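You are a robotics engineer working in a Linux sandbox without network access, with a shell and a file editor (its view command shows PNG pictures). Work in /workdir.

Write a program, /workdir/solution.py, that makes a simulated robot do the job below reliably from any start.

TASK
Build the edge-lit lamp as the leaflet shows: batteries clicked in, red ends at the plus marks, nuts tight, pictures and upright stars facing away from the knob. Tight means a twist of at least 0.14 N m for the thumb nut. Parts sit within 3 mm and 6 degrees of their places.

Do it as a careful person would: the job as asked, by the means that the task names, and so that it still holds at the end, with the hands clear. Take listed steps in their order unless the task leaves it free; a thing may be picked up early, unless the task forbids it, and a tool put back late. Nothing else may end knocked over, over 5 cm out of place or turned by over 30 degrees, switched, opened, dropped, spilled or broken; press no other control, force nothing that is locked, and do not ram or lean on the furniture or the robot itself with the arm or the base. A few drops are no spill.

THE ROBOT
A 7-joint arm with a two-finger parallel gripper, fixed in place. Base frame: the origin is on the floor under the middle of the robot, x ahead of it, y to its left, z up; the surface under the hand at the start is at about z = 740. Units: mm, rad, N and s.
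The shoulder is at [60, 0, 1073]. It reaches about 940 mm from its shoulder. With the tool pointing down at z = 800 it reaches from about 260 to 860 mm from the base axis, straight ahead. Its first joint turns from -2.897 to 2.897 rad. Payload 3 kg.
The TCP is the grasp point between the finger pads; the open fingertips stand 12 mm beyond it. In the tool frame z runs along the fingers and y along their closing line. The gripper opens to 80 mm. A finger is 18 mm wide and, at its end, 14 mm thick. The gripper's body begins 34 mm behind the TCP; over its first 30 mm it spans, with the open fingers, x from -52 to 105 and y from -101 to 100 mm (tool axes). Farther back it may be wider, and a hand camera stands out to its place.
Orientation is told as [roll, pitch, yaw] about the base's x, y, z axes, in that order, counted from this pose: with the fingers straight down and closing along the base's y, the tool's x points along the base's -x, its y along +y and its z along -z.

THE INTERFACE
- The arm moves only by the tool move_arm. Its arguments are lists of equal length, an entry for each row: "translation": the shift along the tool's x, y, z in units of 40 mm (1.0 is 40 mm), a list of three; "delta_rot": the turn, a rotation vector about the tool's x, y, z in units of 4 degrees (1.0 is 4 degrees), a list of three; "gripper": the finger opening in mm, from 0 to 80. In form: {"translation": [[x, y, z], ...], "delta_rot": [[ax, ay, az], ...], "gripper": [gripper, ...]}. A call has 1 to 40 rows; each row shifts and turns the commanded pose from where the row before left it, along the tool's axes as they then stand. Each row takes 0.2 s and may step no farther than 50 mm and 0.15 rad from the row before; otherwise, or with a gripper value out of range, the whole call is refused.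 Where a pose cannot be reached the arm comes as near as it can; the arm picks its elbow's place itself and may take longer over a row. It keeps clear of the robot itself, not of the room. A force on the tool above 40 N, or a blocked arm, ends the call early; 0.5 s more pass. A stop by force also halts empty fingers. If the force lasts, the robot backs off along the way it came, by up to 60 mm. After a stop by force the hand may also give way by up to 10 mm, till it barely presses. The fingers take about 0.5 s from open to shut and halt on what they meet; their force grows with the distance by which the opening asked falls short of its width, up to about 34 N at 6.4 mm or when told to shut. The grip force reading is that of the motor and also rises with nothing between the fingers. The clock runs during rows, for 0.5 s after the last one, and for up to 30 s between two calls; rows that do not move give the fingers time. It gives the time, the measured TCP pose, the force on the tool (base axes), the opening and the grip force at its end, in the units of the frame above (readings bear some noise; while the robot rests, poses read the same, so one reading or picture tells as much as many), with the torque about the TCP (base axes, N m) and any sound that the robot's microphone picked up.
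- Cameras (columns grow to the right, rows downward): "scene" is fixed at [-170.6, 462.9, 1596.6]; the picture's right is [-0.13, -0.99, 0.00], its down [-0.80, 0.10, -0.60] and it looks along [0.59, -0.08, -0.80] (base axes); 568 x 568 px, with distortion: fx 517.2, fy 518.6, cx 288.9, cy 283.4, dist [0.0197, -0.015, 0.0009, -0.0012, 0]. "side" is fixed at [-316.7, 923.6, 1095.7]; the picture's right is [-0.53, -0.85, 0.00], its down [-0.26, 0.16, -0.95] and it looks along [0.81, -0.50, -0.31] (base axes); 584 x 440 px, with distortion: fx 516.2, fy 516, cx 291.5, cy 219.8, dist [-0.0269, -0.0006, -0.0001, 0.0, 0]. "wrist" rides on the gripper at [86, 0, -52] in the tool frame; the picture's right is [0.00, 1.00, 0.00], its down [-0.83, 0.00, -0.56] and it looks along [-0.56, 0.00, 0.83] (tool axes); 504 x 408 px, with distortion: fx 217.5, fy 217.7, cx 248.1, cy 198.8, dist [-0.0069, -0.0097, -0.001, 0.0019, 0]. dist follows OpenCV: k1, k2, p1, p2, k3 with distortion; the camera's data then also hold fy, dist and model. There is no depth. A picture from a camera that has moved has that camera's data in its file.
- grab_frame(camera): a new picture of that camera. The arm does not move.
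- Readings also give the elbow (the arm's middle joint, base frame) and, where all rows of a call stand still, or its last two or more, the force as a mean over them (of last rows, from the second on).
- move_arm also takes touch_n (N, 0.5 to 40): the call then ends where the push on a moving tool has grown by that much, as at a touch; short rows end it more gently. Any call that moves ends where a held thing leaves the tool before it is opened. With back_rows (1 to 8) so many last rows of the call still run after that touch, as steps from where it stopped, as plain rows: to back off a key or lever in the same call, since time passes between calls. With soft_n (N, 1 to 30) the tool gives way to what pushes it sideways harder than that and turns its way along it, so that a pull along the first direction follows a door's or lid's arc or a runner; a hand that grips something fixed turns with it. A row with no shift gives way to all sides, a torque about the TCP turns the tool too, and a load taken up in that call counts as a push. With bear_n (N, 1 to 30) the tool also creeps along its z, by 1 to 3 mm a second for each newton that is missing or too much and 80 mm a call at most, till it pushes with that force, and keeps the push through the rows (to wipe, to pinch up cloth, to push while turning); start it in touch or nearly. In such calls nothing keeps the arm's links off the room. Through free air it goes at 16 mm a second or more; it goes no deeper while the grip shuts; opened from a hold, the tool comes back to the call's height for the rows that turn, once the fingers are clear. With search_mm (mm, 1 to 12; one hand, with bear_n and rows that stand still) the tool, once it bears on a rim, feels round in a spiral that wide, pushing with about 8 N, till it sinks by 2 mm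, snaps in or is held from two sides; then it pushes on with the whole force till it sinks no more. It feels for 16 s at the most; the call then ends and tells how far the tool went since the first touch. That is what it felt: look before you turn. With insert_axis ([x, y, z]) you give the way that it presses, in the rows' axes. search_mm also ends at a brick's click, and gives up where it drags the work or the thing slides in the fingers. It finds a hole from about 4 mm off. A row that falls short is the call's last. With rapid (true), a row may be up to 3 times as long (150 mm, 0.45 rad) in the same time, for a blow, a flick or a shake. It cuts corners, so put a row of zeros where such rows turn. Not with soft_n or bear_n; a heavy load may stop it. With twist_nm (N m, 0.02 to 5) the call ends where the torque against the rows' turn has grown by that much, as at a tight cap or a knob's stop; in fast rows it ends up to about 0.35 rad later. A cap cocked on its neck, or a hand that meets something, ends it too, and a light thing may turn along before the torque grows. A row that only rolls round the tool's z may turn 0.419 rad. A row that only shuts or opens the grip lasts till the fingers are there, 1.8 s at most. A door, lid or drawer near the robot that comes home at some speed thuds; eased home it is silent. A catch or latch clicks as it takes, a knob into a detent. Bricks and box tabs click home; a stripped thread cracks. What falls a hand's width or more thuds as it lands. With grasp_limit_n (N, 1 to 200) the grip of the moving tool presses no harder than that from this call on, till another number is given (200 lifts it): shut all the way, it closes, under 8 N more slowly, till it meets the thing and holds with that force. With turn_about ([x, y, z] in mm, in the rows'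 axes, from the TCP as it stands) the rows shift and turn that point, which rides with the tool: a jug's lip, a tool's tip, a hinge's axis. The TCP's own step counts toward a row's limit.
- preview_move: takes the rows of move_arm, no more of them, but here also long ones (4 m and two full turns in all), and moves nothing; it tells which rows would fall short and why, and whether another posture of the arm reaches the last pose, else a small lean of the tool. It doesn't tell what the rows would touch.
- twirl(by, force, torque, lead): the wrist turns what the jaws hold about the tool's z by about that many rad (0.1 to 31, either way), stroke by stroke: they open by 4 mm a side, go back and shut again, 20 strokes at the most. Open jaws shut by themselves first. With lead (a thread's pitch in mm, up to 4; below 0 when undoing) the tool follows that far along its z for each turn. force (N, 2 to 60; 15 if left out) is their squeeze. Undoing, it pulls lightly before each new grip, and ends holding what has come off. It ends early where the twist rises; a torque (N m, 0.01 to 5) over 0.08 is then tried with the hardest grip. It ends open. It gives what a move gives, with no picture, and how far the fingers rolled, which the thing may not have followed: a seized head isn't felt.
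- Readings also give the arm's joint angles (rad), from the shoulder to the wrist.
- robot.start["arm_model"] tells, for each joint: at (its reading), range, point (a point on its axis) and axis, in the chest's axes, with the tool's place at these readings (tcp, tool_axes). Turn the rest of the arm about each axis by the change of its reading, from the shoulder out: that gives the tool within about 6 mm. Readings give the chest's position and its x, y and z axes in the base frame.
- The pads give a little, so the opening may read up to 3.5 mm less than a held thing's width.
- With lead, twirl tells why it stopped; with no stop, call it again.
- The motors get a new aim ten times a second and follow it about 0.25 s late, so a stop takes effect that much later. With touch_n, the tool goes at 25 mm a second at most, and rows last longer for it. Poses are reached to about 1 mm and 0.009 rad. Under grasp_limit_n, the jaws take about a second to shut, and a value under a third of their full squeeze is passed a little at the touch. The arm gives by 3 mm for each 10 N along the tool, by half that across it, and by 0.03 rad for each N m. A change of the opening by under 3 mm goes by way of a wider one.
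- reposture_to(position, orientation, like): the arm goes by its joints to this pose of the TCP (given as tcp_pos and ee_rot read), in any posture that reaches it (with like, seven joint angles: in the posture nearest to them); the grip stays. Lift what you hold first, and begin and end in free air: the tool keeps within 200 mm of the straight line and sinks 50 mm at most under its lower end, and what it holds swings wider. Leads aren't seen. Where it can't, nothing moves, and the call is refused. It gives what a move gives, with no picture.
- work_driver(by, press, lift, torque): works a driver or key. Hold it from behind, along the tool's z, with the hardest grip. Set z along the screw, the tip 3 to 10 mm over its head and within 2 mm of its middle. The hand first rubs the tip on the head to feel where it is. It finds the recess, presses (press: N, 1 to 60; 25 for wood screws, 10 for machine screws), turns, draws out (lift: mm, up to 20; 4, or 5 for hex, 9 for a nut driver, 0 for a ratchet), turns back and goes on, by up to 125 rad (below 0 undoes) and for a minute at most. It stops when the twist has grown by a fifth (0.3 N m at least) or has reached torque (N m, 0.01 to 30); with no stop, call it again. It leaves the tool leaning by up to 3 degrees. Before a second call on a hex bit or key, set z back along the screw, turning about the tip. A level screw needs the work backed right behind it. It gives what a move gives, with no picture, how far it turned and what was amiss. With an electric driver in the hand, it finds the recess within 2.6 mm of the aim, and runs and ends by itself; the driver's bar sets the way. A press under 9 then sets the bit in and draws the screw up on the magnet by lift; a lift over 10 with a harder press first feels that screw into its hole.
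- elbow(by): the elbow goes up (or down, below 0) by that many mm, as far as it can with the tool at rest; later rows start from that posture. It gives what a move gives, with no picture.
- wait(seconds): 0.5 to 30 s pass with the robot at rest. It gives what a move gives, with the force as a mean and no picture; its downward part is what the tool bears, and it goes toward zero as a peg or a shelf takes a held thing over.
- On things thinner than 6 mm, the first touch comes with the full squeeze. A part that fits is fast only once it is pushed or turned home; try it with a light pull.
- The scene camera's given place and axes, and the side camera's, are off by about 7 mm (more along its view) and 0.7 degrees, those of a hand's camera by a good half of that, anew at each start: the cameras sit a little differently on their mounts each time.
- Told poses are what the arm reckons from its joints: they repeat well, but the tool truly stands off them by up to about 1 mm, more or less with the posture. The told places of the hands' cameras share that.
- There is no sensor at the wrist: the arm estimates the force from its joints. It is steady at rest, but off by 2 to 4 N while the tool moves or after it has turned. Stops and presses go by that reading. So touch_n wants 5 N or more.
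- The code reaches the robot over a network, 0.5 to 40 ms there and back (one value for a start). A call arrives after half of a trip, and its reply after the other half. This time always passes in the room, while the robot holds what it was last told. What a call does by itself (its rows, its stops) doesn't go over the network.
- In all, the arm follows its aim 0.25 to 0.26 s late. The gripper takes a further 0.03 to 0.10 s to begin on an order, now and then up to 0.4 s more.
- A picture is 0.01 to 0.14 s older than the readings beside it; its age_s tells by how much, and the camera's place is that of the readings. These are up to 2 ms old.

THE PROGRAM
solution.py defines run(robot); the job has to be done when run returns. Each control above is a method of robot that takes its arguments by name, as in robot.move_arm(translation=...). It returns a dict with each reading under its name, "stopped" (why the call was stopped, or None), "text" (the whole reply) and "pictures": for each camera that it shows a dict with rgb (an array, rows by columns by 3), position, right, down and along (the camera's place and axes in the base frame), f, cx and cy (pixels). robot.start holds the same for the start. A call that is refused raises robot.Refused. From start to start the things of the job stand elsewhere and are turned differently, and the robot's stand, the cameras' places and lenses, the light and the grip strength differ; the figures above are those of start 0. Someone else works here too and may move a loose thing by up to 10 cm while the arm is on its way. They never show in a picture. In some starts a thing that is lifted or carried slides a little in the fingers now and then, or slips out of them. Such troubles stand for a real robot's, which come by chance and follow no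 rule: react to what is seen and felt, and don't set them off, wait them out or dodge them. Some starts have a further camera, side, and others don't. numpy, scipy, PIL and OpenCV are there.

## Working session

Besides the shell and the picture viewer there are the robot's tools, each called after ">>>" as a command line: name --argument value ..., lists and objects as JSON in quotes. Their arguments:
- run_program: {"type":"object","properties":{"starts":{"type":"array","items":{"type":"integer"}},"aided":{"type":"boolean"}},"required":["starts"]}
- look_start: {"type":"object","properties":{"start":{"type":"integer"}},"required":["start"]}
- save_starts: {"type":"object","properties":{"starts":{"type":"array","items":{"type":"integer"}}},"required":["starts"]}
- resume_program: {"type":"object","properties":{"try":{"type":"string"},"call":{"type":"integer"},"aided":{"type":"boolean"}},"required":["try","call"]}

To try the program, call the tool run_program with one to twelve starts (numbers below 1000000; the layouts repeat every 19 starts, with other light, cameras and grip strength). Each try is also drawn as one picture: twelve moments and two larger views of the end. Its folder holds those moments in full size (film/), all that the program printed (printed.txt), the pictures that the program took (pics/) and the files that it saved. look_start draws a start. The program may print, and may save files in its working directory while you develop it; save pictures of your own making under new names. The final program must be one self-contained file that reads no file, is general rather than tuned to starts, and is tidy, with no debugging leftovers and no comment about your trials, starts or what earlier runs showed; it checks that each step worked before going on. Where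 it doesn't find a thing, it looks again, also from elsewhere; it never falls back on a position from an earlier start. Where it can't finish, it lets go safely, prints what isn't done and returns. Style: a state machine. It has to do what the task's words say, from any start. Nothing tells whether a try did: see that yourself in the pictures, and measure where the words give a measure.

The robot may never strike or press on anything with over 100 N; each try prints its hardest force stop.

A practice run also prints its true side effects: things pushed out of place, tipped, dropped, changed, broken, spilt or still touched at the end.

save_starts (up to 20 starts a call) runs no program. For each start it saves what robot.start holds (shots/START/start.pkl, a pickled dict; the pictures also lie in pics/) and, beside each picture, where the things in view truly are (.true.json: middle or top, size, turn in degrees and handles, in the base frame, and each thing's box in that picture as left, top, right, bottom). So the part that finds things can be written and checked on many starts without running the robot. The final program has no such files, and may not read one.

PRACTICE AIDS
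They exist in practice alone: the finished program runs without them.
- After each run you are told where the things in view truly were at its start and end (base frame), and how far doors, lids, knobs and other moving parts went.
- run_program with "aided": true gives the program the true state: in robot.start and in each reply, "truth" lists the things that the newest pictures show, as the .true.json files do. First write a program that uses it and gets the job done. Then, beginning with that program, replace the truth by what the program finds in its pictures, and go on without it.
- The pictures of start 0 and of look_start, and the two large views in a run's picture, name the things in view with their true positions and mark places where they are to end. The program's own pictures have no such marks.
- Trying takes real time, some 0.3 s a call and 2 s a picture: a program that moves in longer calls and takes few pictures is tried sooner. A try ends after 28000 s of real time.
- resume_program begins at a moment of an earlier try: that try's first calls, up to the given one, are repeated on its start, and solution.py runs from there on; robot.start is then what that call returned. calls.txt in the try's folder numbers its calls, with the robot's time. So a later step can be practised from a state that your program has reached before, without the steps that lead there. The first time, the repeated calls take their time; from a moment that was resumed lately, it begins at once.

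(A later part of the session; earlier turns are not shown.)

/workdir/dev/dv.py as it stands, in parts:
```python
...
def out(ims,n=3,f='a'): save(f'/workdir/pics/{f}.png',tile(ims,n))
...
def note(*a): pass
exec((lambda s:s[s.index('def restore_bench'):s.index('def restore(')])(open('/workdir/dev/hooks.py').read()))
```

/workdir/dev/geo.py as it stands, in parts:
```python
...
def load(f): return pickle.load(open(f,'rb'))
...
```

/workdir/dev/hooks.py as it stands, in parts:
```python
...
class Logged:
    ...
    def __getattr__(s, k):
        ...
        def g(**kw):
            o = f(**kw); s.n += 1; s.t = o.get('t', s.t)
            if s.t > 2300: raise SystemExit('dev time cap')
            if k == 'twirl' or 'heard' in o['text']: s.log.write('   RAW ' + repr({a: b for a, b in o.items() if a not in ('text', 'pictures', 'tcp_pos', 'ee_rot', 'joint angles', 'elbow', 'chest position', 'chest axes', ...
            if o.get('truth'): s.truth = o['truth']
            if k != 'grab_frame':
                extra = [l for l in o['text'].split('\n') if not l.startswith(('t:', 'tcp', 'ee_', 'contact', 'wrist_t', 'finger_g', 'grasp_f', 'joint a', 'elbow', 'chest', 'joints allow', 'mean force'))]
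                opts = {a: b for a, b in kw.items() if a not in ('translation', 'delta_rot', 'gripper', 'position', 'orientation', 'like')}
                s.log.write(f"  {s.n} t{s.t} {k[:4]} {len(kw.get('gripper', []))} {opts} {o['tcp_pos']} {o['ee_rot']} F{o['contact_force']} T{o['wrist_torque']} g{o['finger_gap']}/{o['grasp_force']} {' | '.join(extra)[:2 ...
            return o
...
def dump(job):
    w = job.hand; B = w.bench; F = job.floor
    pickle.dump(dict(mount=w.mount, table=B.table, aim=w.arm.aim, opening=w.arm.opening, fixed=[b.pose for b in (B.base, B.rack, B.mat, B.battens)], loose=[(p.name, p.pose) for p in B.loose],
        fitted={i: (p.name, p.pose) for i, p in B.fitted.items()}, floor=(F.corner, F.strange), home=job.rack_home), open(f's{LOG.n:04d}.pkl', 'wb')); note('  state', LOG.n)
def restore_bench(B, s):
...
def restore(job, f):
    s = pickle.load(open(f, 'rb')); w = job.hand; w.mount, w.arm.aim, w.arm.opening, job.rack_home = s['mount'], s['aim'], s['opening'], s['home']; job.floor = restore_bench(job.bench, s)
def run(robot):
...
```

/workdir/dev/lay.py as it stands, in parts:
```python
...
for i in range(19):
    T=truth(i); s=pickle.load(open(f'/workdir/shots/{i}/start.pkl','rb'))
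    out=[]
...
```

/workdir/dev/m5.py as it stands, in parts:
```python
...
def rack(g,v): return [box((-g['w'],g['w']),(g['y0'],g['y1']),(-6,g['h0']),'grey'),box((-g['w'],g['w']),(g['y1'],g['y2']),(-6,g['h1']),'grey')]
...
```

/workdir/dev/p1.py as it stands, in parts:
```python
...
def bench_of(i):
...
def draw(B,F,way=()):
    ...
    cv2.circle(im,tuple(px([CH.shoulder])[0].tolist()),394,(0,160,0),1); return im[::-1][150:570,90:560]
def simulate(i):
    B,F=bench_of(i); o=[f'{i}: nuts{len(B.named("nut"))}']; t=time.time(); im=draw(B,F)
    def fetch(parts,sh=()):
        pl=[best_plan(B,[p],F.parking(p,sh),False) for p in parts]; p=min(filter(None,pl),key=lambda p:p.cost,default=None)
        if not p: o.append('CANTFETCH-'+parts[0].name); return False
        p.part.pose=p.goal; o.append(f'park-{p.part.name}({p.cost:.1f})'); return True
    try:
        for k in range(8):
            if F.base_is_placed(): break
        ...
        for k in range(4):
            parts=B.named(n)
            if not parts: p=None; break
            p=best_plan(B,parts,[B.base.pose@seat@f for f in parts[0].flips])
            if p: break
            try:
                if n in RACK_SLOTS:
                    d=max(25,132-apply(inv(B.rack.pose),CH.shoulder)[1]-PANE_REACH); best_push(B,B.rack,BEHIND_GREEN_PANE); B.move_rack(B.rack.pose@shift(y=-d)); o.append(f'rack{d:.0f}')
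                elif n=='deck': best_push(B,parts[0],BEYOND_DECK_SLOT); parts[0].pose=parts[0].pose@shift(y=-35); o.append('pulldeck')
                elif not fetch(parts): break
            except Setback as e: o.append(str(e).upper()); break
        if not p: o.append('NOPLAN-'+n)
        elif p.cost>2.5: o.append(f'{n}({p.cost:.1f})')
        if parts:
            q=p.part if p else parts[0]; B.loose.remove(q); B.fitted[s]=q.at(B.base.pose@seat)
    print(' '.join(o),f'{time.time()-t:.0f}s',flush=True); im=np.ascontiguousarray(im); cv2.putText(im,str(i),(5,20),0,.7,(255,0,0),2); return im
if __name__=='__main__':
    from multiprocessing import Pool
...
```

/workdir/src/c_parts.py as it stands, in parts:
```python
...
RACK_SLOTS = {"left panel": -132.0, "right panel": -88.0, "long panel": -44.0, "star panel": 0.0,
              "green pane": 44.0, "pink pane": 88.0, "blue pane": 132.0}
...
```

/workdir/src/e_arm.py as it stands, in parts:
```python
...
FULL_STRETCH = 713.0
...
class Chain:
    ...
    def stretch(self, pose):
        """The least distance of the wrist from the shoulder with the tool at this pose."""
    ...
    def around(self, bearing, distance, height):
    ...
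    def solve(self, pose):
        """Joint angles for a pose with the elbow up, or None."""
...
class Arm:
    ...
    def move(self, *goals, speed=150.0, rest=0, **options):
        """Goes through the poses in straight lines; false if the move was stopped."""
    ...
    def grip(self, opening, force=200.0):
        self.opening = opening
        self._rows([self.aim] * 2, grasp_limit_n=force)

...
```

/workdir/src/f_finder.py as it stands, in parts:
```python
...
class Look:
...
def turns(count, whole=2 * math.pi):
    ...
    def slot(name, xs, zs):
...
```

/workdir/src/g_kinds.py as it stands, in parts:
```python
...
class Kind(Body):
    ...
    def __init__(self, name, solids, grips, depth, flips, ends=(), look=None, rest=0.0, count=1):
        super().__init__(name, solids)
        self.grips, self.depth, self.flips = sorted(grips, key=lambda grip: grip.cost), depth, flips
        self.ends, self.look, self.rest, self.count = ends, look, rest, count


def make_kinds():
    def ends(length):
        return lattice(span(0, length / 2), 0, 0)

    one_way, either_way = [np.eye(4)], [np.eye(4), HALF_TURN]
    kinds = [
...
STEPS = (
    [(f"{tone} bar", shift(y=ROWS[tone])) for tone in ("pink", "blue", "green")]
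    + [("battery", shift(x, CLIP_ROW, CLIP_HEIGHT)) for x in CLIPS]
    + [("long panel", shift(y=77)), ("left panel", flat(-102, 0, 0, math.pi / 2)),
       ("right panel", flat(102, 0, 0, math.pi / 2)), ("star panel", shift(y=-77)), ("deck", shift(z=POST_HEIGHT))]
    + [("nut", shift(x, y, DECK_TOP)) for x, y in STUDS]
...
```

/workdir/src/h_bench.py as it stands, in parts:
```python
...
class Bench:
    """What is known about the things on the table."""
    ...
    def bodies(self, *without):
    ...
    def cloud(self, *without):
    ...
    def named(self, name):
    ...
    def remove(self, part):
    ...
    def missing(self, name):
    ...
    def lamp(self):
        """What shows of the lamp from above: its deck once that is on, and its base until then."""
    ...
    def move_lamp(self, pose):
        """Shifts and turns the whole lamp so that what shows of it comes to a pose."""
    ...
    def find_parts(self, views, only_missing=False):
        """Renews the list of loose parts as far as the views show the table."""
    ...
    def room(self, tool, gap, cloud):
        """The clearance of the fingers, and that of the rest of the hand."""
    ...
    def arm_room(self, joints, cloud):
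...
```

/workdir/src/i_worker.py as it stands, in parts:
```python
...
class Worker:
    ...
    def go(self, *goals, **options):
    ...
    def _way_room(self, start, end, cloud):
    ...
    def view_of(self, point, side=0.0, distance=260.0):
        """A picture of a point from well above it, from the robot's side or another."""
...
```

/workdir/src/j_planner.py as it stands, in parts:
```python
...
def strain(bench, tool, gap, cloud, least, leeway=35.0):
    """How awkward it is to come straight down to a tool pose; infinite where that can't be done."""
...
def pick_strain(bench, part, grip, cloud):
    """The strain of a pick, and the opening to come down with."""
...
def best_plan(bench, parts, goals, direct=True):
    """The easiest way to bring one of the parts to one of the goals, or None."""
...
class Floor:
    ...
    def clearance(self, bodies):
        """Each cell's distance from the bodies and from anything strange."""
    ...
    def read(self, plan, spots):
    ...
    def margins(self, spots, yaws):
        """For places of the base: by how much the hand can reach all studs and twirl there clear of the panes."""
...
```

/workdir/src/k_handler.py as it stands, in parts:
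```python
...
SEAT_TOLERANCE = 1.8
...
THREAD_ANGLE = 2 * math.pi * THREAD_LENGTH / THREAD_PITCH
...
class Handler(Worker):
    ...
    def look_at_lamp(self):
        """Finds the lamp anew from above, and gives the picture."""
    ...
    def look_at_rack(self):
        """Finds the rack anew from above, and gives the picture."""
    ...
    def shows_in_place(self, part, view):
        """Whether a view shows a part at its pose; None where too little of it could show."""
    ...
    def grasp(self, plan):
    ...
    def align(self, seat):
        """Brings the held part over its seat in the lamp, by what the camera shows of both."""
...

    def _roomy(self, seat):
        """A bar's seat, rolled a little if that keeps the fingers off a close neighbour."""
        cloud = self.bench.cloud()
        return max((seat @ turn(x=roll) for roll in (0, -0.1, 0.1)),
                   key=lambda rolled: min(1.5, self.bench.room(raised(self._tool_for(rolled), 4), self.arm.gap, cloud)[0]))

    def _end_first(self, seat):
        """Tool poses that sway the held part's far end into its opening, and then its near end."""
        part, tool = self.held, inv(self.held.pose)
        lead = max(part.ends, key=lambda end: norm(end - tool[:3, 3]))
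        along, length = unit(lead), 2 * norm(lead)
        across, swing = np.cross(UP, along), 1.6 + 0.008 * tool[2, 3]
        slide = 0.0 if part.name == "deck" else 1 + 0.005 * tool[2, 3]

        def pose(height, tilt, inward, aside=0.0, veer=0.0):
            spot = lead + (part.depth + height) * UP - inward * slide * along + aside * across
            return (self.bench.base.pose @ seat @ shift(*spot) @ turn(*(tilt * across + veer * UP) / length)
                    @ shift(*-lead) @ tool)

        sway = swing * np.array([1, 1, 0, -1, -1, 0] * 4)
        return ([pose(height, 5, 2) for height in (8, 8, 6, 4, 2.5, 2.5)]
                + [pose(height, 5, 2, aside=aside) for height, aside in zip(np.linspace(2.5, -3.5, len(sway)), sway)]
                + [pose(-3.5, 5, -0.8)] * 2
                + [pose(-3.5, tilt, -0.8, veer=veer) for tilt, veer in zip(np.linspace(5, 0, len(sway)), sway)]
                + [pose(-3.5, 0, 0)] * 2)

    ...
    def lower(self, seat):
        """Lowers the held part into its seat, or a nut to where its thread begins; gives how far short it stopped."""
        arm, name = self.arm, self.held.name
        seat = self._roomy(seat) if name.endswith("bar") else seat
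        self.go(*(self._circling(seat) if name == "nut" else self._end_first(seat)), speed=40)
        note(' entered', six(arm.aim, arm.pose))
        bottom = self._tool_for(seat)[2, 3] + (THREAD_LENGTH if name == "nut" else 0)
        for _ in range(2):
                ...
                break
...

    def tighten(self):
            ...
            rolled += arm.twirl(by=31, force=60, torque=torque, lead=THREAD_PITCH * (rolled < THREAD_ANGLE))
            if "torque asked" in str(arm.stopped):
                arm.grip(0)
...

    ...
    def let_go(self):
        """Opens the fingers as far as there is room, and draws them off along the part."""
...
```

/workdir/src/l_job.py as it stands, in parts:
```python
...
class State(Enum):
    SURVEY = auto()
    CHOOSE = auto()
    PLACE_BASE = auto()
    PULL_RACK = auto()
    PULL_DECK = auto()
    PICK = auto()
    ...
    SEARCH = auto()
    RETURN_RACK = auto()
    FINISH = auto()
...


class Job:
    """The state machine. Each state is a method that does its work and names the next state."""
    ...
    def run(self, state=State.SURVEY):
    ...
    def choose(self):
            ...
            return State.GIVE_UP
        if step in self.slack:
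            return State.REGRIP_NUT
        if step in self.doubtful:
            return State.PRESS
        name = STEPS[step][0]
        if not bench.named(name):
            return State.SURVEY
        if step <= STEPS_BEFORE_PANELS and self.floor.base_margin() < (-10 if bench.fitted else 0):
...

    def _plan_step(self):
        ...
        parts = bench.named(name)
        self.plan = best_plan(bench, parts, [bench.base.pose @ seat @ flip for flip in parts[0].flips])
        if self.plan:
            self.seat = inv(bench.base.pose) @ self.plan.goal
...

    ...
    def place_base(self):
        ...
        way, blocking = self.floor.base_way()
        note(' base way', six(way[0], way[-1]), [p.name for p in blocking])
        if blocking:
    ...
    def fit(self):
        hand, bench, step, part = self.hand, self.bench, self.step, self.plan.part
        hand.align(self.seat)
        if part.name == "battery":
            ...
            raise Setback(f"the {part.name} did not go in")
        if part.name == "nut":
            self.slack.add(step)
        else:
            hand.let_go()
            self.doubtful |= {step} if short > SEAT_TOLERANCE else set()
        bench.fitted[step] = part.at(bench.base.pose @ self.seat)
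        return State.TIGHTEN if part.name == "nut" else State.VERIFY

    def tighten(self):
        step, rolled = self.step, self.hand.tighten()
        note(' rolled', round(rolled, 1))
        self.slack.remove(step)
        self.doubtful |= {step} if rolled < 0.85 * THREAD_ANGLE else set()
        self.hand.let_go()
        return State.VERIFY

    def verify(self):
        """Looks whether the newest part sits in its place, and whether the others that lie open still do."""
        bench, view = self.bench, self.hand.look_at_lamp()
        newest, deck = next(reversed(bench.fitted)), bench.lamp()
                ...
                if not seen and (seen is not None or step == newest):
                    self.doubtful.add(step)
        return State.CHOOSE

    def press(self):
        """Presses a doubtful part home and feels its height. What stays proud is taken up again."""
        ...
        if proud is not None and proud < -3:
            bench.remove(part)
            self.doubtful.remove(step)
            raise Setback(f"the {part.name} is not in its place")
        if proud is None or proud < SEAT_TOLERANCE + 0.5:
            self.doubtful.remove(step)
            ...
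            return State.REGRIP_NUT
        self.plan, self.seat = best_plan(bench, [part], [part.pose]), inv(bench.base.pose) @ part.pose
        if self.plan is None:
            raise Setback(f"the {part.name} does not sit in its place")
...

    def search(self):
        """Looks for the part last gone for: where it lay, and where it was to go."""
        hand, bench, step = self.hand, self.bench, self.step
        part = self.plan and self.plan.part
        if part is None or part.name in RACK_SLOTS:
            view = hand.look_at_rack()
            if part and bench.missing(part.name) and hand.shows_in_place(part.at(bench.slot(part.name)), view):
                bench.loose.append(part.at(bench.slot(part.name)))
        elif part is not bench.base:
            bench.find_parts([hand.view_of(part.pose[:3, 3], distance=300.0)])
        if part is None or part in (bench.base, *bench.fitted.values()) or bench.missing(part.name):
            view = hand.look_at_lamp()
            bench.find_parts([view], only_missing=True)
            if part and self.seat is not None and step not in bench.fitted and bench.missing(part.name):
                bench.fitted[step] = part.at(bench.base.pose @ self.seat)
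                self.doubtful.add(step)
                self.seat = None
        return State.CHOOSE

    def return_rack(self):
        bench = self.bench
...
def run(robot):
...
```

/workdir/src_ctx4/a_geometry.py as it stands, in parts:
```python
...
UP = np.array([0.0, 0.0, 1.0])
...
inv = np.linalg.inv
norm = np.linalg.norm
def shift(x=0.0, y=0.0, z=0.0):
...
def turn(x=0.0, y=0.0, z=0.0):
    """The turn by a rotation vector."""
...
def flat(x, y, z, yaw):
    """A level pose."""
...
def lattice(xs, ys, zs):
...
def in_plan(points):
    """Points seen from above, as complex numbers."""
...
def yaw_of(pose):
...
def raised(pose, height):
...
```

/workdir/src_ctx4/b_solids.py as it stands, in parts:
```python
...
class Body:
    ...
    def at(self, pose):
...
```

```bash
cd /workdir; python - <<'EOF'
def sub(f, a, b, n=1):
    s = open(f).read(); assert s.count(a) >= 1, (f, a); open(f, 'w').write(s.replace(a, b, n))
j='src/l_job.py'
sub(j, '''        self.slack.remove(step)
        self.doubtful.add(step)
        try:
            self.hand.grasp(self.plan)
        finally:
            self.slack.add(step)
        return State.TIGHTEN
''', '''        self.doubtful.add(step)
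        self.hand.grasp(self.plan)
        return State.TIGHTEN
''')
sub(j, '''        if step in self.slack:
            return State.REGRIP_NUT
        if step in self.doubtful:
            return State.PRESS
''', '''        if step in self.doubtful:
            return State.PRESS
        if step in self.slack:
            return State.REGRIP_NUT
''')
sub(j, '''            bench.remove(part)
            self.doubtful.remove(step)
''', '''            bench.remove(part)
            self.doubtful.remove(step)
            self.slack.discard(step)
''')
s=open(j).read()
a=s.index('    def search(self):'); b=s.index('    def return_rack')
s=s[:a]+'''    def search(self):
        """Looks for the part last gone for: where it lay and, if it was lost on the way, where it was to go."""
        hand, bench, part = self.hand, self.bench, self.plan and self.plan.part
        if part is None or part.name in RACK_SLOTS:
            view = hand.look_at_rack()
            if part and bench.missing(part.name) and hand.shows_in_place(part.at(bench.slot(part.name)), view):
                bench.loose.append(part.at(bench.slot(part.name)))
        elif part not in (bench.base, *bench.fitted.values()):
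            bench.find_parts([hand.view_of(part.pose[:3, 3], distance=300.0)])
        if part in (None, bench.base, *bench.fitted.values()):
            hand.look_at_lamp()
        elif bench.missing(part.name):
            view = hand.look_at_lamp()
            if self.seat is not None and hand.shows_in_place(part.at(bench.base.pose @ self.seat), view):
                self._enter(part, doubtful=True)
            bench.find_parts([view], only_missing=True)
        return State.CHOOSE

'''+s[b:]
open(j,'w').write(s)
sub(j, '''        hand, bench, step, part = self.hand, self.bench, self.step, self.plan.part
        hand.align(self.seat)''', '''        hand, part = self.hand, self.plan.part
        hand.align(self.seat)''')
sub(j, '''        if part.name == "nut":
            self.slack.add(step)
        else:
            hand.let_go()
            self.doubtful |= {step} if short > SEAT_TOLERANCE else set()
        bench.fitted[step] = part.at(bench.base.pose @ self.seat)
        return State.TIGHTEN if part.name == "nut" else State.VERIFY
''', '''        if part.name == "nut":
            self._enter(part, doubtful=False)
            return State.TIGHTEN
        hand.let_go()
        self._enter(part, doubtful=short > SEAT_TOLERANCE)
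        return State.VERIFY

    def _enter(self, part, doubtful):
        """Notes that the part of this step is in the lamp."""
        step = self.step
        self.bench.fitted[step] = part.at(self.bench.base.pose @ self.seat)
        if doubtful:
            self.doubtful.add(step)
        if part.name == "nut":
            self.slack.add(step)
''')
sub(j, '''        self.doubtful |= {step} if rolled < 0.85 * THREAD_ANGLE else set()
''', '''        if rolled < 0.85 * THREAD_ANGLE:
            self.doubtful.add(step)
''')
sub('dev/hooks.py', "home=job.rack_home), open", "home=job.rack_home, sets=(job.doubtful, job.felt, job.slack)), open")
sub('dev/hooks.py', "job.floor = restore_bench(job.bench, s)", "job.floor = restore_bench(job.bench, s); job.doubtful, job.felt, job.slack = s.get('sets', (set(), set(), set()))")
sub('dev/hooks.py', "if s.t > 2300", "if s.t > 3000")
EOF
cat > dev/ghost.py <<'EOF'
# runs the real Job on a kinematic ghost arm, from saved surveys
exec(open('/workdir/dev/p1.py').read().split("def simulate")[0])
def dump(j): pass
OUT=[]
def note(*a):
    if a[0]=='STEP':
        if a[3] or a[5]>2.5: OUT.append(f"{'park-' if a[3] else ''}{a[2]}({a[5]})")
        G.ctx=a[2]
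    elif a[0]=='SETBACK': OUT.append('!'+str(a[1]).upper())
    elif a[0]==' base way' and not a[2]: OUT.append(f'base{a[1][[0,1,5]].round()}')
    elif a[0]==' pull': OUT.append(f'rack{a[1]}{a[2]}')
    elif a[0]==' deck at': OUT.append('pulldeck')
    elif a[0]=='STATE': G.state=a[1]
def print(*a,**k): OUT.append(' '.join(map(str,a))) if not ':' in str(a[0]) or 'Not' in a[0] else 0
class G: state=ctx=''; seen=set(); t=0
def flag(s):
    k=(s.split('=')[0],G.state,G.ctx)
    if k not in G.seen: G.seen.add(k); OUT.append(f'[{G.state[:4]} {G.ctx}: {s}]')
class Robot:
    class Refused(Exception): pass
    def __init__(s,i): s.start=load(f'/workdir/shots/{i}/start.pkl')
def ghost(i):
    OUT.clear(); G.seen=set(); t0=time.time(); job=Job(Robot(i)); h=job.hand; a=h.arm; B=job.bench
    if i<12: job.floor=restore_bench(B,load(sorted(glob.glob(f'/workdir/runs/012_start{i+19}/s0*.pkl'))[0]))
    else:
        B0,F=bench_of(i); B.__dict__.update({k:v for k,v in B0.__dict__.items() if k!='chain'}); F.bench=B; job.floor=F
    job.rack_home=B.rack.pose; im0=draw(B,job.floor); a.opening=0
    def check(p,target):
        s=CH.stretch(p)-FULL_STRETCH
        if s>3: flag(f'stretch={s:.0f}')
        cl=B.cloud(target,*[B.battens]*(G.ctx=='deck')); cl=cl[norm(cl-p[:3,3],axis=1)<300]
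        f,m=B.room(p,a.gap,cl)
        if f<-1 and G.state not in('PULL_RACK','RETURN_RACK','PULL_DECK'): flag(f'finger={f:.1f}')
        if m<1 and G.state not in('PULL_RACK','RETURN_RACK','PLACE_BASE'): flag(f'palm={m:.1f}')
    def rows(poses,**o):
        if 'grasp_limit_n' in o: a.gap=max(a.opening,job.plan.grip.width-1) if a.opening==0 else a.opening
        elif not h.held and G.state not in('PLACE_BASE','TIGHTEN'): a.gap=a.opening
        for p in poses[::-3]: check(p,job.plan and job.plan.part if G.state!='FIT' or h.held else None)
        a.aim=a.pose=poses[-1]; a.stopped=None; a.heard='snap'; j=CH.solve(a.pose); a.joints=a.joints if j is None else j; return True
    def swing(goal,j):
        r=h._way_room(a.joints,j,B.cloud())
        if r<8: flag(f'way={r:.0f}')
        a.aim=a.pose=goal; a.joints=j; a.stopped=None; return True
    def feel(step,**o):
        if G.state in('FIT','PARK'): step=step+(4 if G.ctx=='battery' and G.state=='FIT' else 2.5)*UP
        a.move(shift(*step)@a.aim); return True
    def twirl(**o):
        cl=B.cloud(B.fitted[job.step]); r=min(B.room(a.pose@turn(z=q),30,cl)[1] for q in turns(24))
        if r<5: flag(f'twirl={r:.0f}')
        a.stopped='torque asked'; return 37
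    a._rows,a.swing,a.feel,a.twirl=rows,swing,feel,twirl
    h.picture=lambda:None; h.sight=lambda b,v:True; h.sight_held=lambda v:None; h.shows_in_place=lambda p,v:True; B.find_parts=lambda *a,**k:None
    def survey(): OUT.append('SURVEY'); return State.GIVE_UP
    job.survey=survey
    def recover(): return None
    job.recover=recover
    job.run(State.CHOOSE)
    sys.stdout.write(f'{i}: '+' '.join(OUT)+f' {time.time()-t0:.0f}s\n'); sys.stdout.flush()
    im=np.ascontiguousarray(np.hstack([im0,draw(B,job.floor)])); cv2.putText(im,str(i),(5,20),0,.7,(255,0,0),2); return im
if __name__=='__main__':
    from multiprocessing import Pool
    L=[int(a) for a in sys.argv[1:]] or range(19)
    out(Pool(2).map(ghost,L,1)[:6],2)
EOF
timeout 570 python dev/ghost.py 2>&1 | tail -30
```

```text
0: blue bar(3.0) green bar(3.0) battery(4.6) [VERI nut: way=-1] rack28[] pink pane(4.6) green pane(2.8) [FIT green pane: palm=0.4] The lamp is built. 17s
1: park-nut(0.1) park-battery(0.0) park-battery(1.7) base[-20. -70. 300.] blue bar(3.0) green bar(3.0) star panel(3.7) [VERI nut: way=2] pink pane(3.5) The lamp is built. 21s
2: park-blue bar(0.0) base[-14. -52. 200.] blue bar(3.0) green bar(3.0) rack28[] battery(4.9) [VERI nut: way=4] pink pane(3.4) The lamp is built. 19s
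3: park-nut(0.0) park-nut(0.0) park-nut(0.0) base[-133.   26.    0.] blue bar(3.0) green bar(3.8) pulldeck !THE PINK PANE CAN'T BE REACHED 21s
4: blue bar(3.0) green bar(3.0) battery(3.2) pink pane(3.9) [FIT pink pane: way=-2] [FIT green pane: way=-2] The lamp is built. 19s
5: park-nut(0.0) park-pink bar(0.0) base[-28. -14.   0.] blue bar(3.0) green bar(3.0) battery(5.7) [VERI nut: way=4] park-nut(1.6) [PARK nut: way=0] rack45[] pink pane(4.7) [FIT pink pane: finger=-1.0] [FIT pink pane: palm=1.0] green pane(2.8) [FIT green pane: palm=0.4] The lamp is built. 22s
6: base[ -8. -35. 400.] blue bar(3.0) green bar(3.0) battery(3.1) pink pane(4.7) [FIT pink pane: finger=-1.0] [FIT pink pane: palm=1.0] green pane(2.8) [FIT green pane: palm=0.4] The lamp is built. 19s
8: park-pink bar(0.2) base[-26. -30. 200.] blue bar(3.0) green bar(3.0) park-battery(5.3) [PICK battery: finger=-4.0] park-nut(1.3) pink pane(4.7) [FIT pink pane: finger=-1.0] [FIT pink pane: palm=1.0] The lamp is built. 22s
9: base[-36.  -5.   0.] blue bar(3.0) green bar(3.0) [VERI nut: way=4] park-nut(1.6) pink pane(4.7) [FIT pink pane: finger=-1.0] [FIT pink pane: palm=1.0] The lamp is built. 16s
7: park-nut(0.0) base[ 27.  61. 100.] park-pink bar(8.5) blue bar(3.0) !THE GREEN BAR CAN'T BE REACHED 53s
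11: base[-50.   5.   0.] blue bar(3.0) green bar(3.0) battery(5.2) [VERI nut: way=5] pink pane(3.9) The lamp is built. 22s
10: park-battery(0.0) park-pink bar(0.0) park-nut(0.4) base[  9. -94. 400.] blue bar(3.0) green bar(3.5) battery(2.8) star panel(3.7) park-nut(0.9) rack28[] rack90[] pink pane(3.3) [FIT pink pane: finger=-1.0] The lamp is built. 30s
12: base[-23. -21. 300.] blue bar(3.0) green bar(3.0) park-nut(1.0) rack65[] !THE PINK PANE CAN'T BE REACHED 23s
14: !THERE IS NO PLACE WITHIN REACH FOR THE BASE 2s
13: park-nut(0.0) park-nut(0.0) base[-25.  53. 200.] blue bar(3.0) green bar(3.0) [FIT battery: finger=-1.5] [FIT star panel: way=7] rack90[] [FIT blue pane: stretch=4] rack65[] pink pane(7.0) [FIT pink pane: finger=-1.0] green pane(3.7) The lamp is built. 31s
15: park-battery(0.0) park-nut(0.0) park-nut(0.0) base[ -38. -101.    0.] blue bar(3.0) green bar(3.0) pulldeck [VERI nut: way=2] rack45[] pink pane(2.9) green pane(2.8) [FIT green pane: palm=0.4] The lamp is built. 23s
16: park-battery(1.0) base[-28. -28. 200.] blue bar(3.0) green bar(3.0) battery(4.0) pulldeck pink pane(4.7) [FIT pink pane: finger=-1.0] [FIT pink pane: palm=1.0] The lamp is built. 18s
18: !THERE IS NO PLACE WITHIN REACH FOR THE BASE 2s
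17: park-battery(0.0) park-nut(0.0) park-nut(0.0) park-battery(1.0) base[ 106.  -21. -200.] blue bar(3.0) green bar(3.0) star panel(4.2) rack45[] [FIT blue pane: stretch=6] !THE PINK PANE CAN'T BE REACHED 25s
```

```bash
cd /workdir; python - <<'EOF'
def sub(f, a, b, n=1):
    s = open(f).read(); assert s.count(a) >= 1, (f, a); open(f, 'w').write(s.replace(a, b, n))
g='src/g_kinds.py'
open(g,'a').write('''# Where a close neighbour leaves the fingers no room, a part is let go leaning away from it, and settles by itself.
RELEASES = {"blue bar": turn(x=-0.1), "green bar": turn(x=0.1), "pink pane": shift(0, 0.6, 13) @ turn(x=0.055)}
''')
sub(g,'''        self.ends, self.look, self.rest, self.count = ends, look, rest, count
''','''        self.ends, self.look, self.rest, self.count = ends, look, rest, count
        self.release = RELEASES.get(name, np.eye(4))
        self.depth -= self.release[2, 3]

    def goals(self, seat):
        """The poses at which the part can be let go in a seat, each with the pose that it then takes."""
        return [(seat @ self.release @ flip, seat @ flip) for flip in self.flips]
''')
k='src/k_handler.py'
s=open(k).read(); a=s.index('    def _roomy'); b=s.index('    def _end_first'); s=s[:a]+s[b:]; open(k,'w').write(s)
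sub(k,'''        seat = self._roomy(seat) if name.endswith("bar") else seat
''','')
j='src/l_job.py'
sub(j,'''        self.plan = best_plan(bench, parts, [bench.base.pose @ seat @ flip for flip in parts[0].flips])
''','''        self.plan = best_plan(bench, parts, [bench.base.pose @ seat @ parts[0].release @ flip for flip in parts[0].flips])
''')
sub(g,'''
    def goals(self, seat):
        """The poses at which the part can be let go in a seat, each with the pose that it then takes."""
        return [(seat @ self.release @ flip, seat @ flip) for flip in self.flips]
''','')
sub(j,'''        step = self.step
        self.bench.fitted[step] = part.at(self.bench.base.pose @ self.seat)
''','''        step = self.step
        self.bench.fitted[step] = self._seated(part)
''')
sub(j,'''    def _enter(self''','''    def _seated(self, part):
        """The part of this step as it lies in its seat, turned the way it was to be let go."""
        seat = STEPS[self.step][1]
        return part.at(self.bench.base.pose @ flat(*seat[:3, 3], yaw_of(self.seat)))

    def _enter(self''')
sub(j,"hand.shows_in_place(part.at(bench.base.pose @ self.seat), view)","hand.shows_in_place(self._seated(part), view)")
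sub(j,'''        self.plan, self.seat = best_plan(bench, [part], [part.pose]), inv(bench.base.pose) @ part.pose
''','''        self.plan, self.seat = best_plan(bench, [part], [part.pose]), inv(bench.base.pose) @ part.pose @ part.release
''')
sub('dev/ghost.py',"if G.state in('FIT','PARK'):","if G.state in('FIT','PARK') and G.ctx!='pink pane':")
sub('dev/ghost.py','''({a[5]})")''','''({a[5]}{' %s %.1f'%(a[7][[0,2]],a[8][0]) if 'pane' in a[2] and 'panel' not in a[2] else ''})")''')
sub('dev/ghost.py',"if a[3] or a[5]>2.5:","if a[3] or a[5]>2.5 or a[2]=='pink pane':")
EOF
timeout 570 python dev/ghost.py 14 18 7 12 17 3 2>&1 | tail -30
```

```text
18: !THERE IS NO PLACE WITHIN REACH FOR THE BASE 2s
14: !THERE IS NO PLACE WITHIN REACH FOR THE BASE 2s
12: base[-23. -21. 300.] park-nut(1.0) rack65[] pink pane(0.6 [ 21. 109.] -0.3) !THE GREEN PANE CAN'T BE REACHED 23s
17: park-battery(0.0) park-nut(0.0) park-nut(0.0) park-battery(1.0) base[ 106.  -21. -200.] star panel(4.2) rack45[] [FIT blue pane: stretch=6] pink pane(3.2 [ 23. 114.] 0.3) [FIT pink pane: stretch=14] [FIT pink pane: way=1] !THE GREEN PANE CAN'T BE REACHED 27s
7: park-nut(0.0) base[ 27.  61. 100.] park-pink bar(8.5) !THE GREEN BAR CAN'T BE REACHED 50s
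3: park-nut(0.0) park-nut(0.0) park-nut(0.0) base[-133.   26.    0.] pulldeck pink pane(0.8 [ 21. 109.] 0.0) !THE GREEN PANE CAN'T BE REACHED 24s
```

View /workdir/pics/a.png

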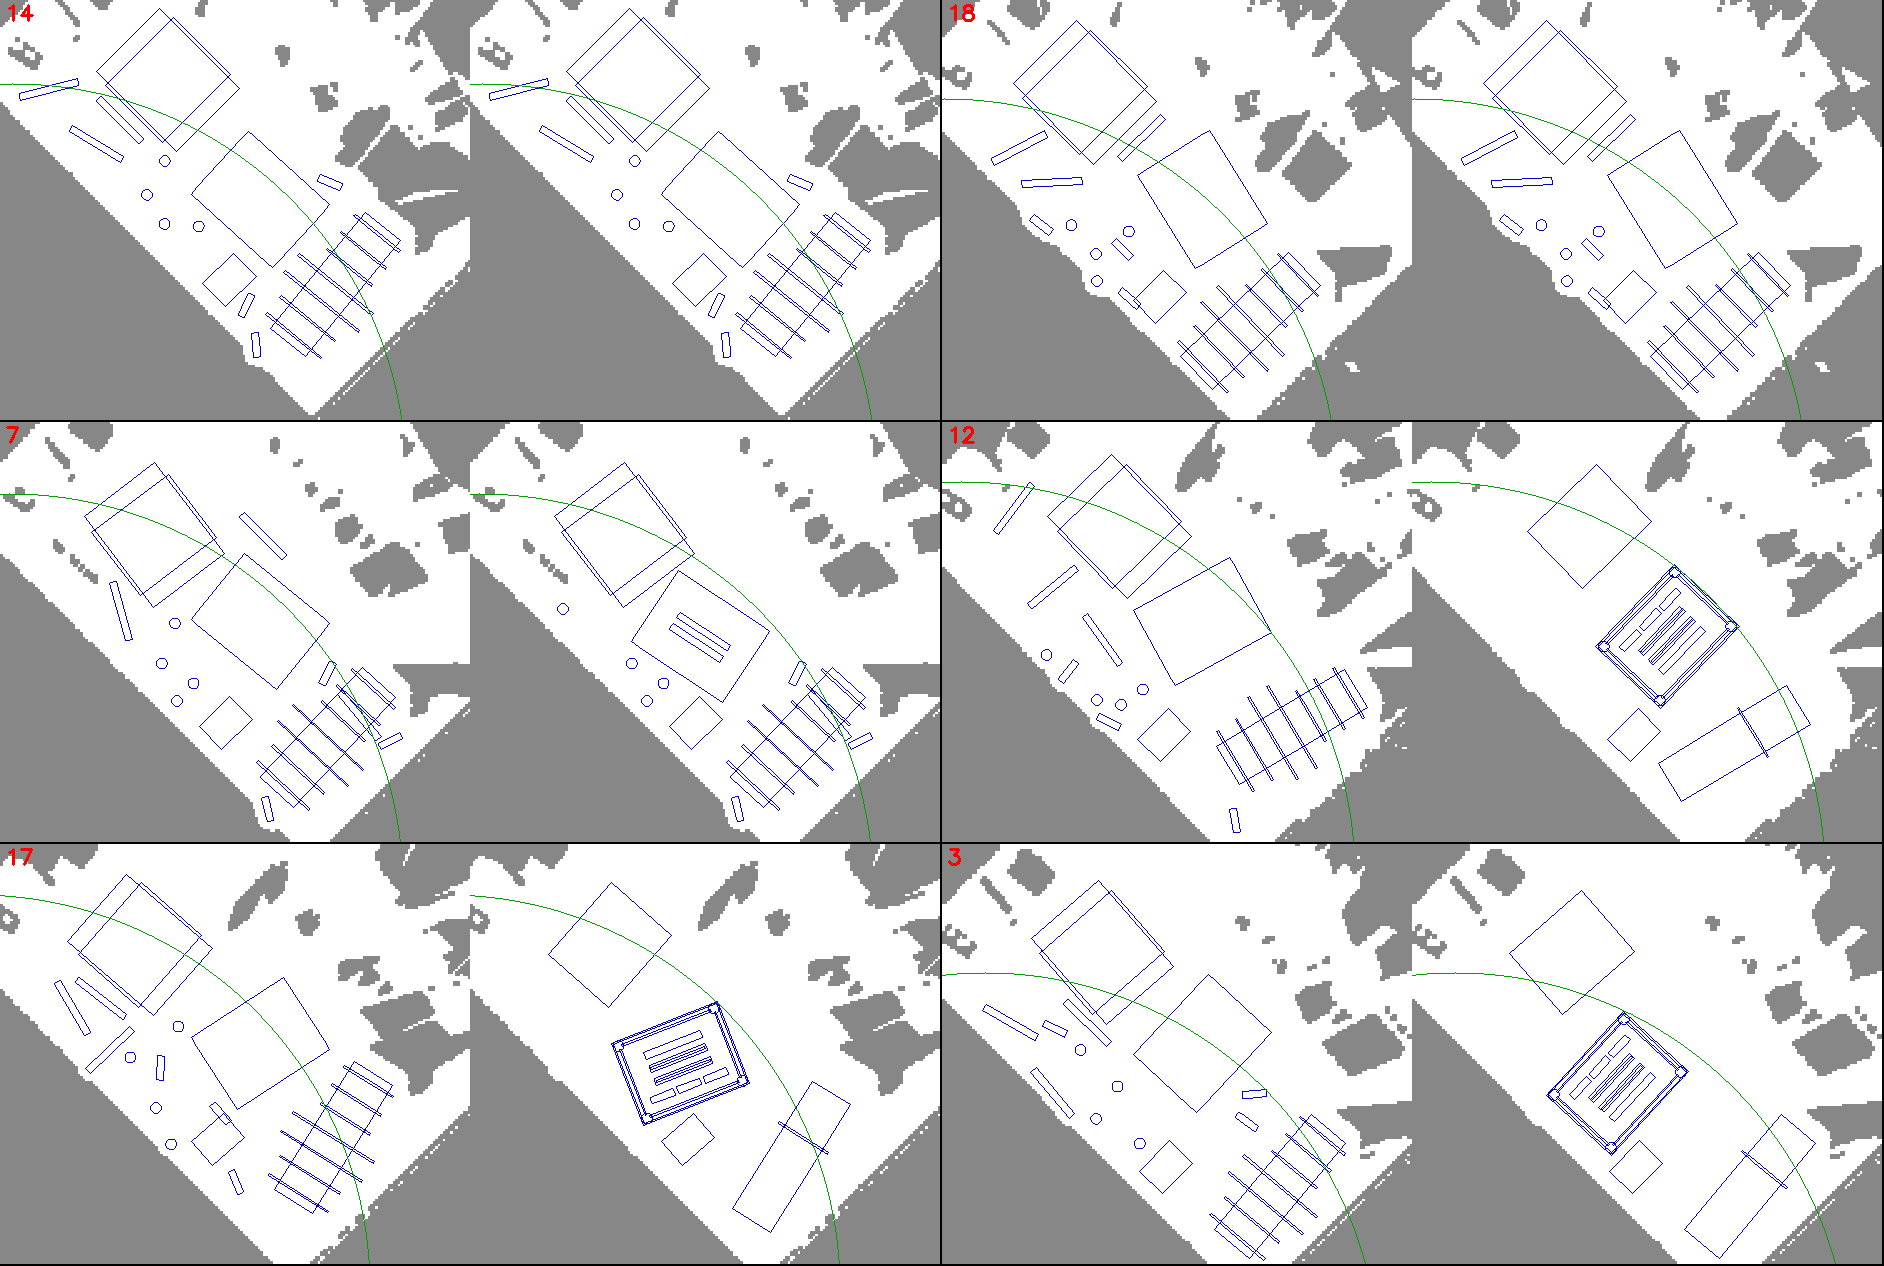

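```bash
cd /workdir; cat > dev/g2.py <<'EOF'
exec(open('/workdir/dev/p1.py').read().split("def simulate")[0])
for i in (14,18):
    B,F=bench_of(i); start=B.base.pose
    moves = lattice(np.arange(-300, 301, 10), np.arange(-300, 301, 10), np.arange(-1.6, 1.61, 0.1))
    origin, heading = in_plan(start[:3, 3]), yaw_of(start)
    m = F.margins(origin + in_plan(moves), heading + moves[:, 2])
    small = [part for part in B.loose if part.look and part.name != "deck"]
    outline = in_plan(np.vstack([lattice((-110, 110), np.linspace(-85, 85, 10), 0), lattice(np.linspace(-110, 110, 12), (-85, 85), 0)]))
    for wo in ([],[B.mat]):
        r=F.read(F.clearance(B.bodies(B.base,*small,*wo)),(origin+in_plan(moves))[:,None]+np.exp(1j*(heading+moves[:,2:]))*outline).min(1)
        ok=(m>7)&(r>=10); k=np.argsort(np.abs(in_plan(moves))+150*np.abs(moves[:,2])+1e4*~ok)[:3]
        print(i,len(wo),'start room',r[np.abs(moves).sum(1).argmin()],ok.sum(),moves[k].tolist(),m[k],r[k])
B,F=bench_of(3)
for s,(n,seat) in enumerate(STEPS[:-1]):
    q=B.named(n)[0]; B.remove(q); B.fitted[s]=q.at(B.base.pose@seat)
p=B.named('green pane')[0]; cl=B.cloud(p)
print('pick',[(g.hold[[0,2],3].round().tolist(),round(g.hold[0,2],1),round(g.hold[0,0],1)) for g in p.grips if pick_strain(B,p,g,cl[cl[:,2]>748])[0]<9 and abs(g.hold[0,2])>.4 and abs(g.hold[0,3])>45 and g.hold[0,2]*g.hold[0,3]<0])
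for b in (0,.5,1,1.57,2,2.6,3.14,3.7,4.2,4.71,5.2,5.8):
    c=CH.around(.8,650,751); B.move_lamp(flat(*c,.8+b)@shift(z=33.8)); B.rack.pose=None; B.mat.pose=None; B.battens.pose=None; cl=B.cloud(p)
    o=[]
    for g in p.grips:
        s=strain(B,B.base.pose@STEPS[-1][1]@g.hold,4,cl,-1.5)
        if s<9: o.append((*g.hold[[0,2],3].round().astype(int).tolist(),round(g.hold[0,2],1),round(g.hold[0,0],1),round(s,1)))
    print(b,str(o).replace('np.float64','').replace(' ',''))
EOF
python dev/g2.py | sed 's/np.float64//g'
```

```text
14 0 start room 17.9845 35 [[-90.0, -100.0, 1.3322676295501878e-15], [-80.0, -110.0, 1.3322676295501878e-15], [-80.0, -100.0, -0.09999999999999876]] [33.99 25.42 27.63] [10.98 10.   10.  ]
14 1 start room 17.9845 477 [[-70.0, -20.0, 1.3322676295501878e-15], [-70.0, -30.0, 1.3322676295501878e-15], [-70.0, -40.0, 1.3322676295501878e-15]] [ 9.27  9.36 10.13] [31.98 38.98 42.  ]
18 0 start room 39.9535 95 [[-150.0, -40.0, 1.3322676295501878e-15], [-160.0, -40.0, 1.3322676295501878e-15], [-160.0, -50.0, 1.3322676295501878e-15]] [14.51 19.33 28.1 ] [10.98 10.98 10.  ]
18 1 start room 39.9535 652 [[-100.0, -70.0, 1.3322676295501878e-15], [-110.0, -60.0, 1.3322676295501878e-15], [-100.0, -80.0, 1.3322676295501878e-15]] [ 8.37 11.21  9.15] [45.98 45.98 37.95]Traceback (most recent call last):
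  File "/workdir/dev/g2.py", line 15, in <module>
    q=B.named(n)[0]; B.remove(q); B.fitted[s]=q.at(B.base.pose@seat)
      ~~~~~~~~~~^^^
IndexError: list index out of range
```

```bash
cd /workdir; python - <<'EOF'
s=open('dev/g2.py').read()
s=s[:s.index('for i in (14')]+s[s.index('B,F=bench_of(3)'):].replace('B,F=bench_of(3)',"B=Bench(CH); restore_bench(B,load(sorted(glob.glob('/workdir/runs/012_start22/s0*.pkl'))[0]))")
open('dev/g2.py','w').write(s)
EOF
python dev/g2.py | sed 's/np.float64//g; s/(\([-0-9.]*\))/\1/g' | cut -c1-600
```

```text
pick [([49.0, 51.0], -0.5, -0.9), ([49.0, 51.0], -0.5, 0.9), ([-50.0, 74.0], 0.5, -0.9), ([-50.0, 74.0], 0.5, 0.9), ([-50.0, 74.0], 0.7, 0.7), ([-50.0, 74.0], 0.8, 0.6), ([-50.0, 74.0], 0.9, 0.4), ([-55.0, 77.0], 0.5, -0.9), ([-55.0, 77.0], 0.5, 0.9), ([-55.0, 77.0], 0.7, 0.7), ([-55.0, 77.0], 0.8, 0.6), ([-55.0, 77.0], 0.9, 0.4)]
0 []
0.5 [(-50,74,0.7,-0.7,1.2),(-55,77,0.7,-0.7,0.5)]
1 [(-50,74,0.7,-0.7,1.2),(-50,74,0.7,0.7,1.2),(-50,74,0.8,0.6,0.2),(-50,74,0.9,0.4,0.2),(-55,77,0.7,-0.7,0.5),(-55,77,0.7,0.7,0.5),(-39,77,0.9,0.4,0.8),(-55,77,0.8,0.6,0.0),(-55,77,0.9,0.4,0.0)]
1.57 [(-50,74,0.7,-0.7,1.2),(-50,74,0.7,0.7,1.2),(49,51,-0.8,-0.6,2.0),(-50,74,0.8,0.6,0.2),(-50,74,0.9,0.4,0.2),(54,53,-0.7,-0.7,1.4),(-55,77,0.7,-0.7,0.5),(-55,77,0.7,0.7,0.5),(36,60,-0.9,-0.4,5.8),(-39,77,0.9,0.4,0.8),(54,53,-0.8,-0.6,0.1),(-55,77,0.8,0.6,0.0),(54,53,-0.9,-0.4,1.1),(-55,77,0.9,0.4,0.0)]
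2 [(-50,74,0.7,-0.7,1.3),(-50,74,0.7,0.7,1.3),(49,51,-0.8,-0.6,2.0),(54,53,-0.7,-0.7,1.4),(-55,77,0.7,-0.7,0.9),(-55,77,0.7,0.7,0.9),(36,60,-0.9,-0.4,5.8),(54,53,-0.8,-0.6,0.1),(54,53,-0.9,-0.4,1.1)]
2.6 [(49,51,-0.8,-0.6,2.0),(54,53,-0.7,-0.7,1.4),(54,53,-0.7,0.7,1.4),(36,60,-0.9,-0.4,5.8),(54,53,-0.8,-0.6,0.1),(54,53,-0.9,-0.4,1.1)]
3.14 []
3.7 [(54,53,-0.7,0.7,1.4)]
4.2 [(-50,74,0.7,0.7,1.2),(49,51,-0.8,-0.6,2.0),(-50,74,0.8,0.6,0.2),(-50,74,0.9,0.4,1.8),(54,53,-0.7,-0.7,1.4),(54,53,-0.7,0.7,1.4),(-55,77,0.7,0.7,0.5),(36,60,-0.9,-0.4,5.8),(-39,77,0.9,0.4,0.9),(54,53,-0.8,-0.6,0.1),(-55,77,0.8,0.6,0.0),(54,53,-0.9,-0.4,1.1)]
4.71 [(-50,74,0.7,0.7,1.2),(49,51,-0.8,-0.6,2.0),(-50,74,0.8,0.6,0.2),(-50,74,0.9,0.4,0.2),(54,53,-0.7,-0.7,1.4),(54,53,-0.7,0.7,1.4),(-55,77,0.7,0.7,0.5),(36,60,-0.9,-0.4,5.8),(-39,77,0.9,0.4,0.8),(54,53,-0.8,-0.6,0.1),(-55,77,0.8,0.6,0.0),(54,53,-0.9,-0.4,1.1),(-55,77,0.9,0.4,0.0)]
5.2 [(-50,74,0.7,0.7,1.2),(49,51,-0.8,-0.6,2.0),(-50,74,0.8,0.6,0.2),(-50,74,0.9,0.4,0.2),(54,53,-0.7,-0.7,1.4),(54,53,-0.7,0.7,1.4),(-55,77,0.7,0.7,0.5),(36,60,-0.9,-0.4,5.8),(-39,77,0.9,0.4,0.8),(54,53,-0.8,-0.6,0.1),(-55,77,0.8,0.6,0.0),(54,53,-0.9,-0.4,2.8),(-55,77,0.9,0.4,0.0)]
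5.8 [(-50,74,0.7,-0.7,1.2),(-50,74,0.7,0.7,1.2),(-55,77,0.7,-0.7,0.5),(-55,77,0.7,0.7,0.5)]
```

```bash
cd /workdir; python - <<'EOF'
s=open('dev/g2.py').read()
s=s[:s.index("print('pick'")]+'''
print(CH.limits)
for b in (0,.25,3.14):
    c=CH.around(.8,650,751); B.move_lamp(flat(*c,.8+b)@shift(z=33.8)); B.rack.pose=None; B.mat.pose=None; B.battens.pose=None; cl=B.cloud(p)
    for g in p.grips:
        if abs(g.hold[0,3])>53 and g.hold[0,2]*g.hold[0,3]<-25 and (g.hold[0,3]<0)==(b<1):
            t=B.base.pose@STEPS[-1][1]@g.hold; j=CH.solve(t)
            print(b,g.hold[[0,2],3].round(),g.hold[0,[2,0]].round(2),'room',np.round(B.room(t,4,cl),1),np.round(np.min([B.room(raised(t,h),4,cl) for h in (12,28,45)],0),1),'str',round(CH.stretch(t)),j, j is not None and round(B.arm_room(j,cl)))
'''
open('dev/g2.py','w').write(s)
EOF
python dev/g2.py | cut -c1-200
```

```text
[[-2.86  2.86]
 [-1.73  1.73]
 [-2.86  2.86]
 [ 0.1   3.04]
 [-2.86  2.86]
 [-0.58  3.12]
 [-3.65  2.08]]
0 [-55.  77.] [ 0.52 -0.85] room [10.  -0.5] [10.9 -0.6] str 426 [ 0.61  0.49  0.11  2.35 -0.02 -0.25 -0.08] 40
0 [-55.  77.] [0.52 0.85] room [10.  -0.5] [10.9 -0.6] str 426 [ 0.61  0.49  0.11  2.35 -0.02 -0.25 -3.23] 40
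0 [-55.  77.] [ 0.68 -0.73] room [9.9 6.2] [10.7  6.4] str 415 None False
0 [-55.  77.] [0.68 0.73] room [9.9 6.2] [10.7  6.4] str 415 None False
0 [-55.  77.] [0.81 0.58] room [ 9.7 12.1] [10.4 11.9] str 419 None False
0 [-55.  77.] [0.91 0.41] room [ 9.4 10.7] [10.4 15.1] str 433 None False
0.25 [-55.  77.] [ 0.52 -0.85] room [10.  -0.5] [10.9 -0.6] str 442 [ 0.19  0.56  0.53  2.29  0.2  -0.16 -0.68] 40
0.25 [-55.  77.] [0.52 0.85] room [10.  -0.5] [10.9 -0.6] str 442 None False
0.25 [-55.  77.] [ 0.68 -0.73] room [9.9 6.2] [10.7  6.4] str 430 [ 0.11  0.66  0.5   2.33 -0.27 -0.43 -0.35] 40
0.25 [-55.  77.] [0.68 0.73] room [9.9 6.2] [10.7  6.4] str 430 [ 0.11  0.66  0.5   2.33 -0.27 -0.43 -3.49] 40
0.25 [-55.  77.] [0.81 0.58] room [ 9.7 12.1] [10.4 11.9] str 427 None False
0.25 [-55.  77.] [0.91 0.41] room [ 9.4 10.7] [10.4 15.1] str 428 None False
3.14 [54. 53.] [-0.52 -0.85] room [-1.  -1.4] [-0.4 -1.2] str 433 [ 0.97  0.56 -0.09  2.33  0.03 -0.29 -3.06] 40
3.14 [54. 53.] [-0.52  0.85] room [-1.  -1.4] [-0.4 -1.2] str 433 [ 0.97  0.56 -0.09  2.33  0.03 -0.29  0.08] 40
3.14 [54. 53.] [-0.68 -0.73] room [1.1 5.7] [1.3 5.3] str 425 None False
3.14 [54. 53.] [-0.68  0.73] room [1.1 5.7] [1.3 5.3] str 425 None False
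3.14 [54. 53.] [-0.81 -0.58] room [3.4 9.8] [ 3.1 11.6] str 430 None False
3.14 [54. 53.] [-0.91 -0.41] room [4.7 3.2] [4.5 8.1] str 444 None False
```

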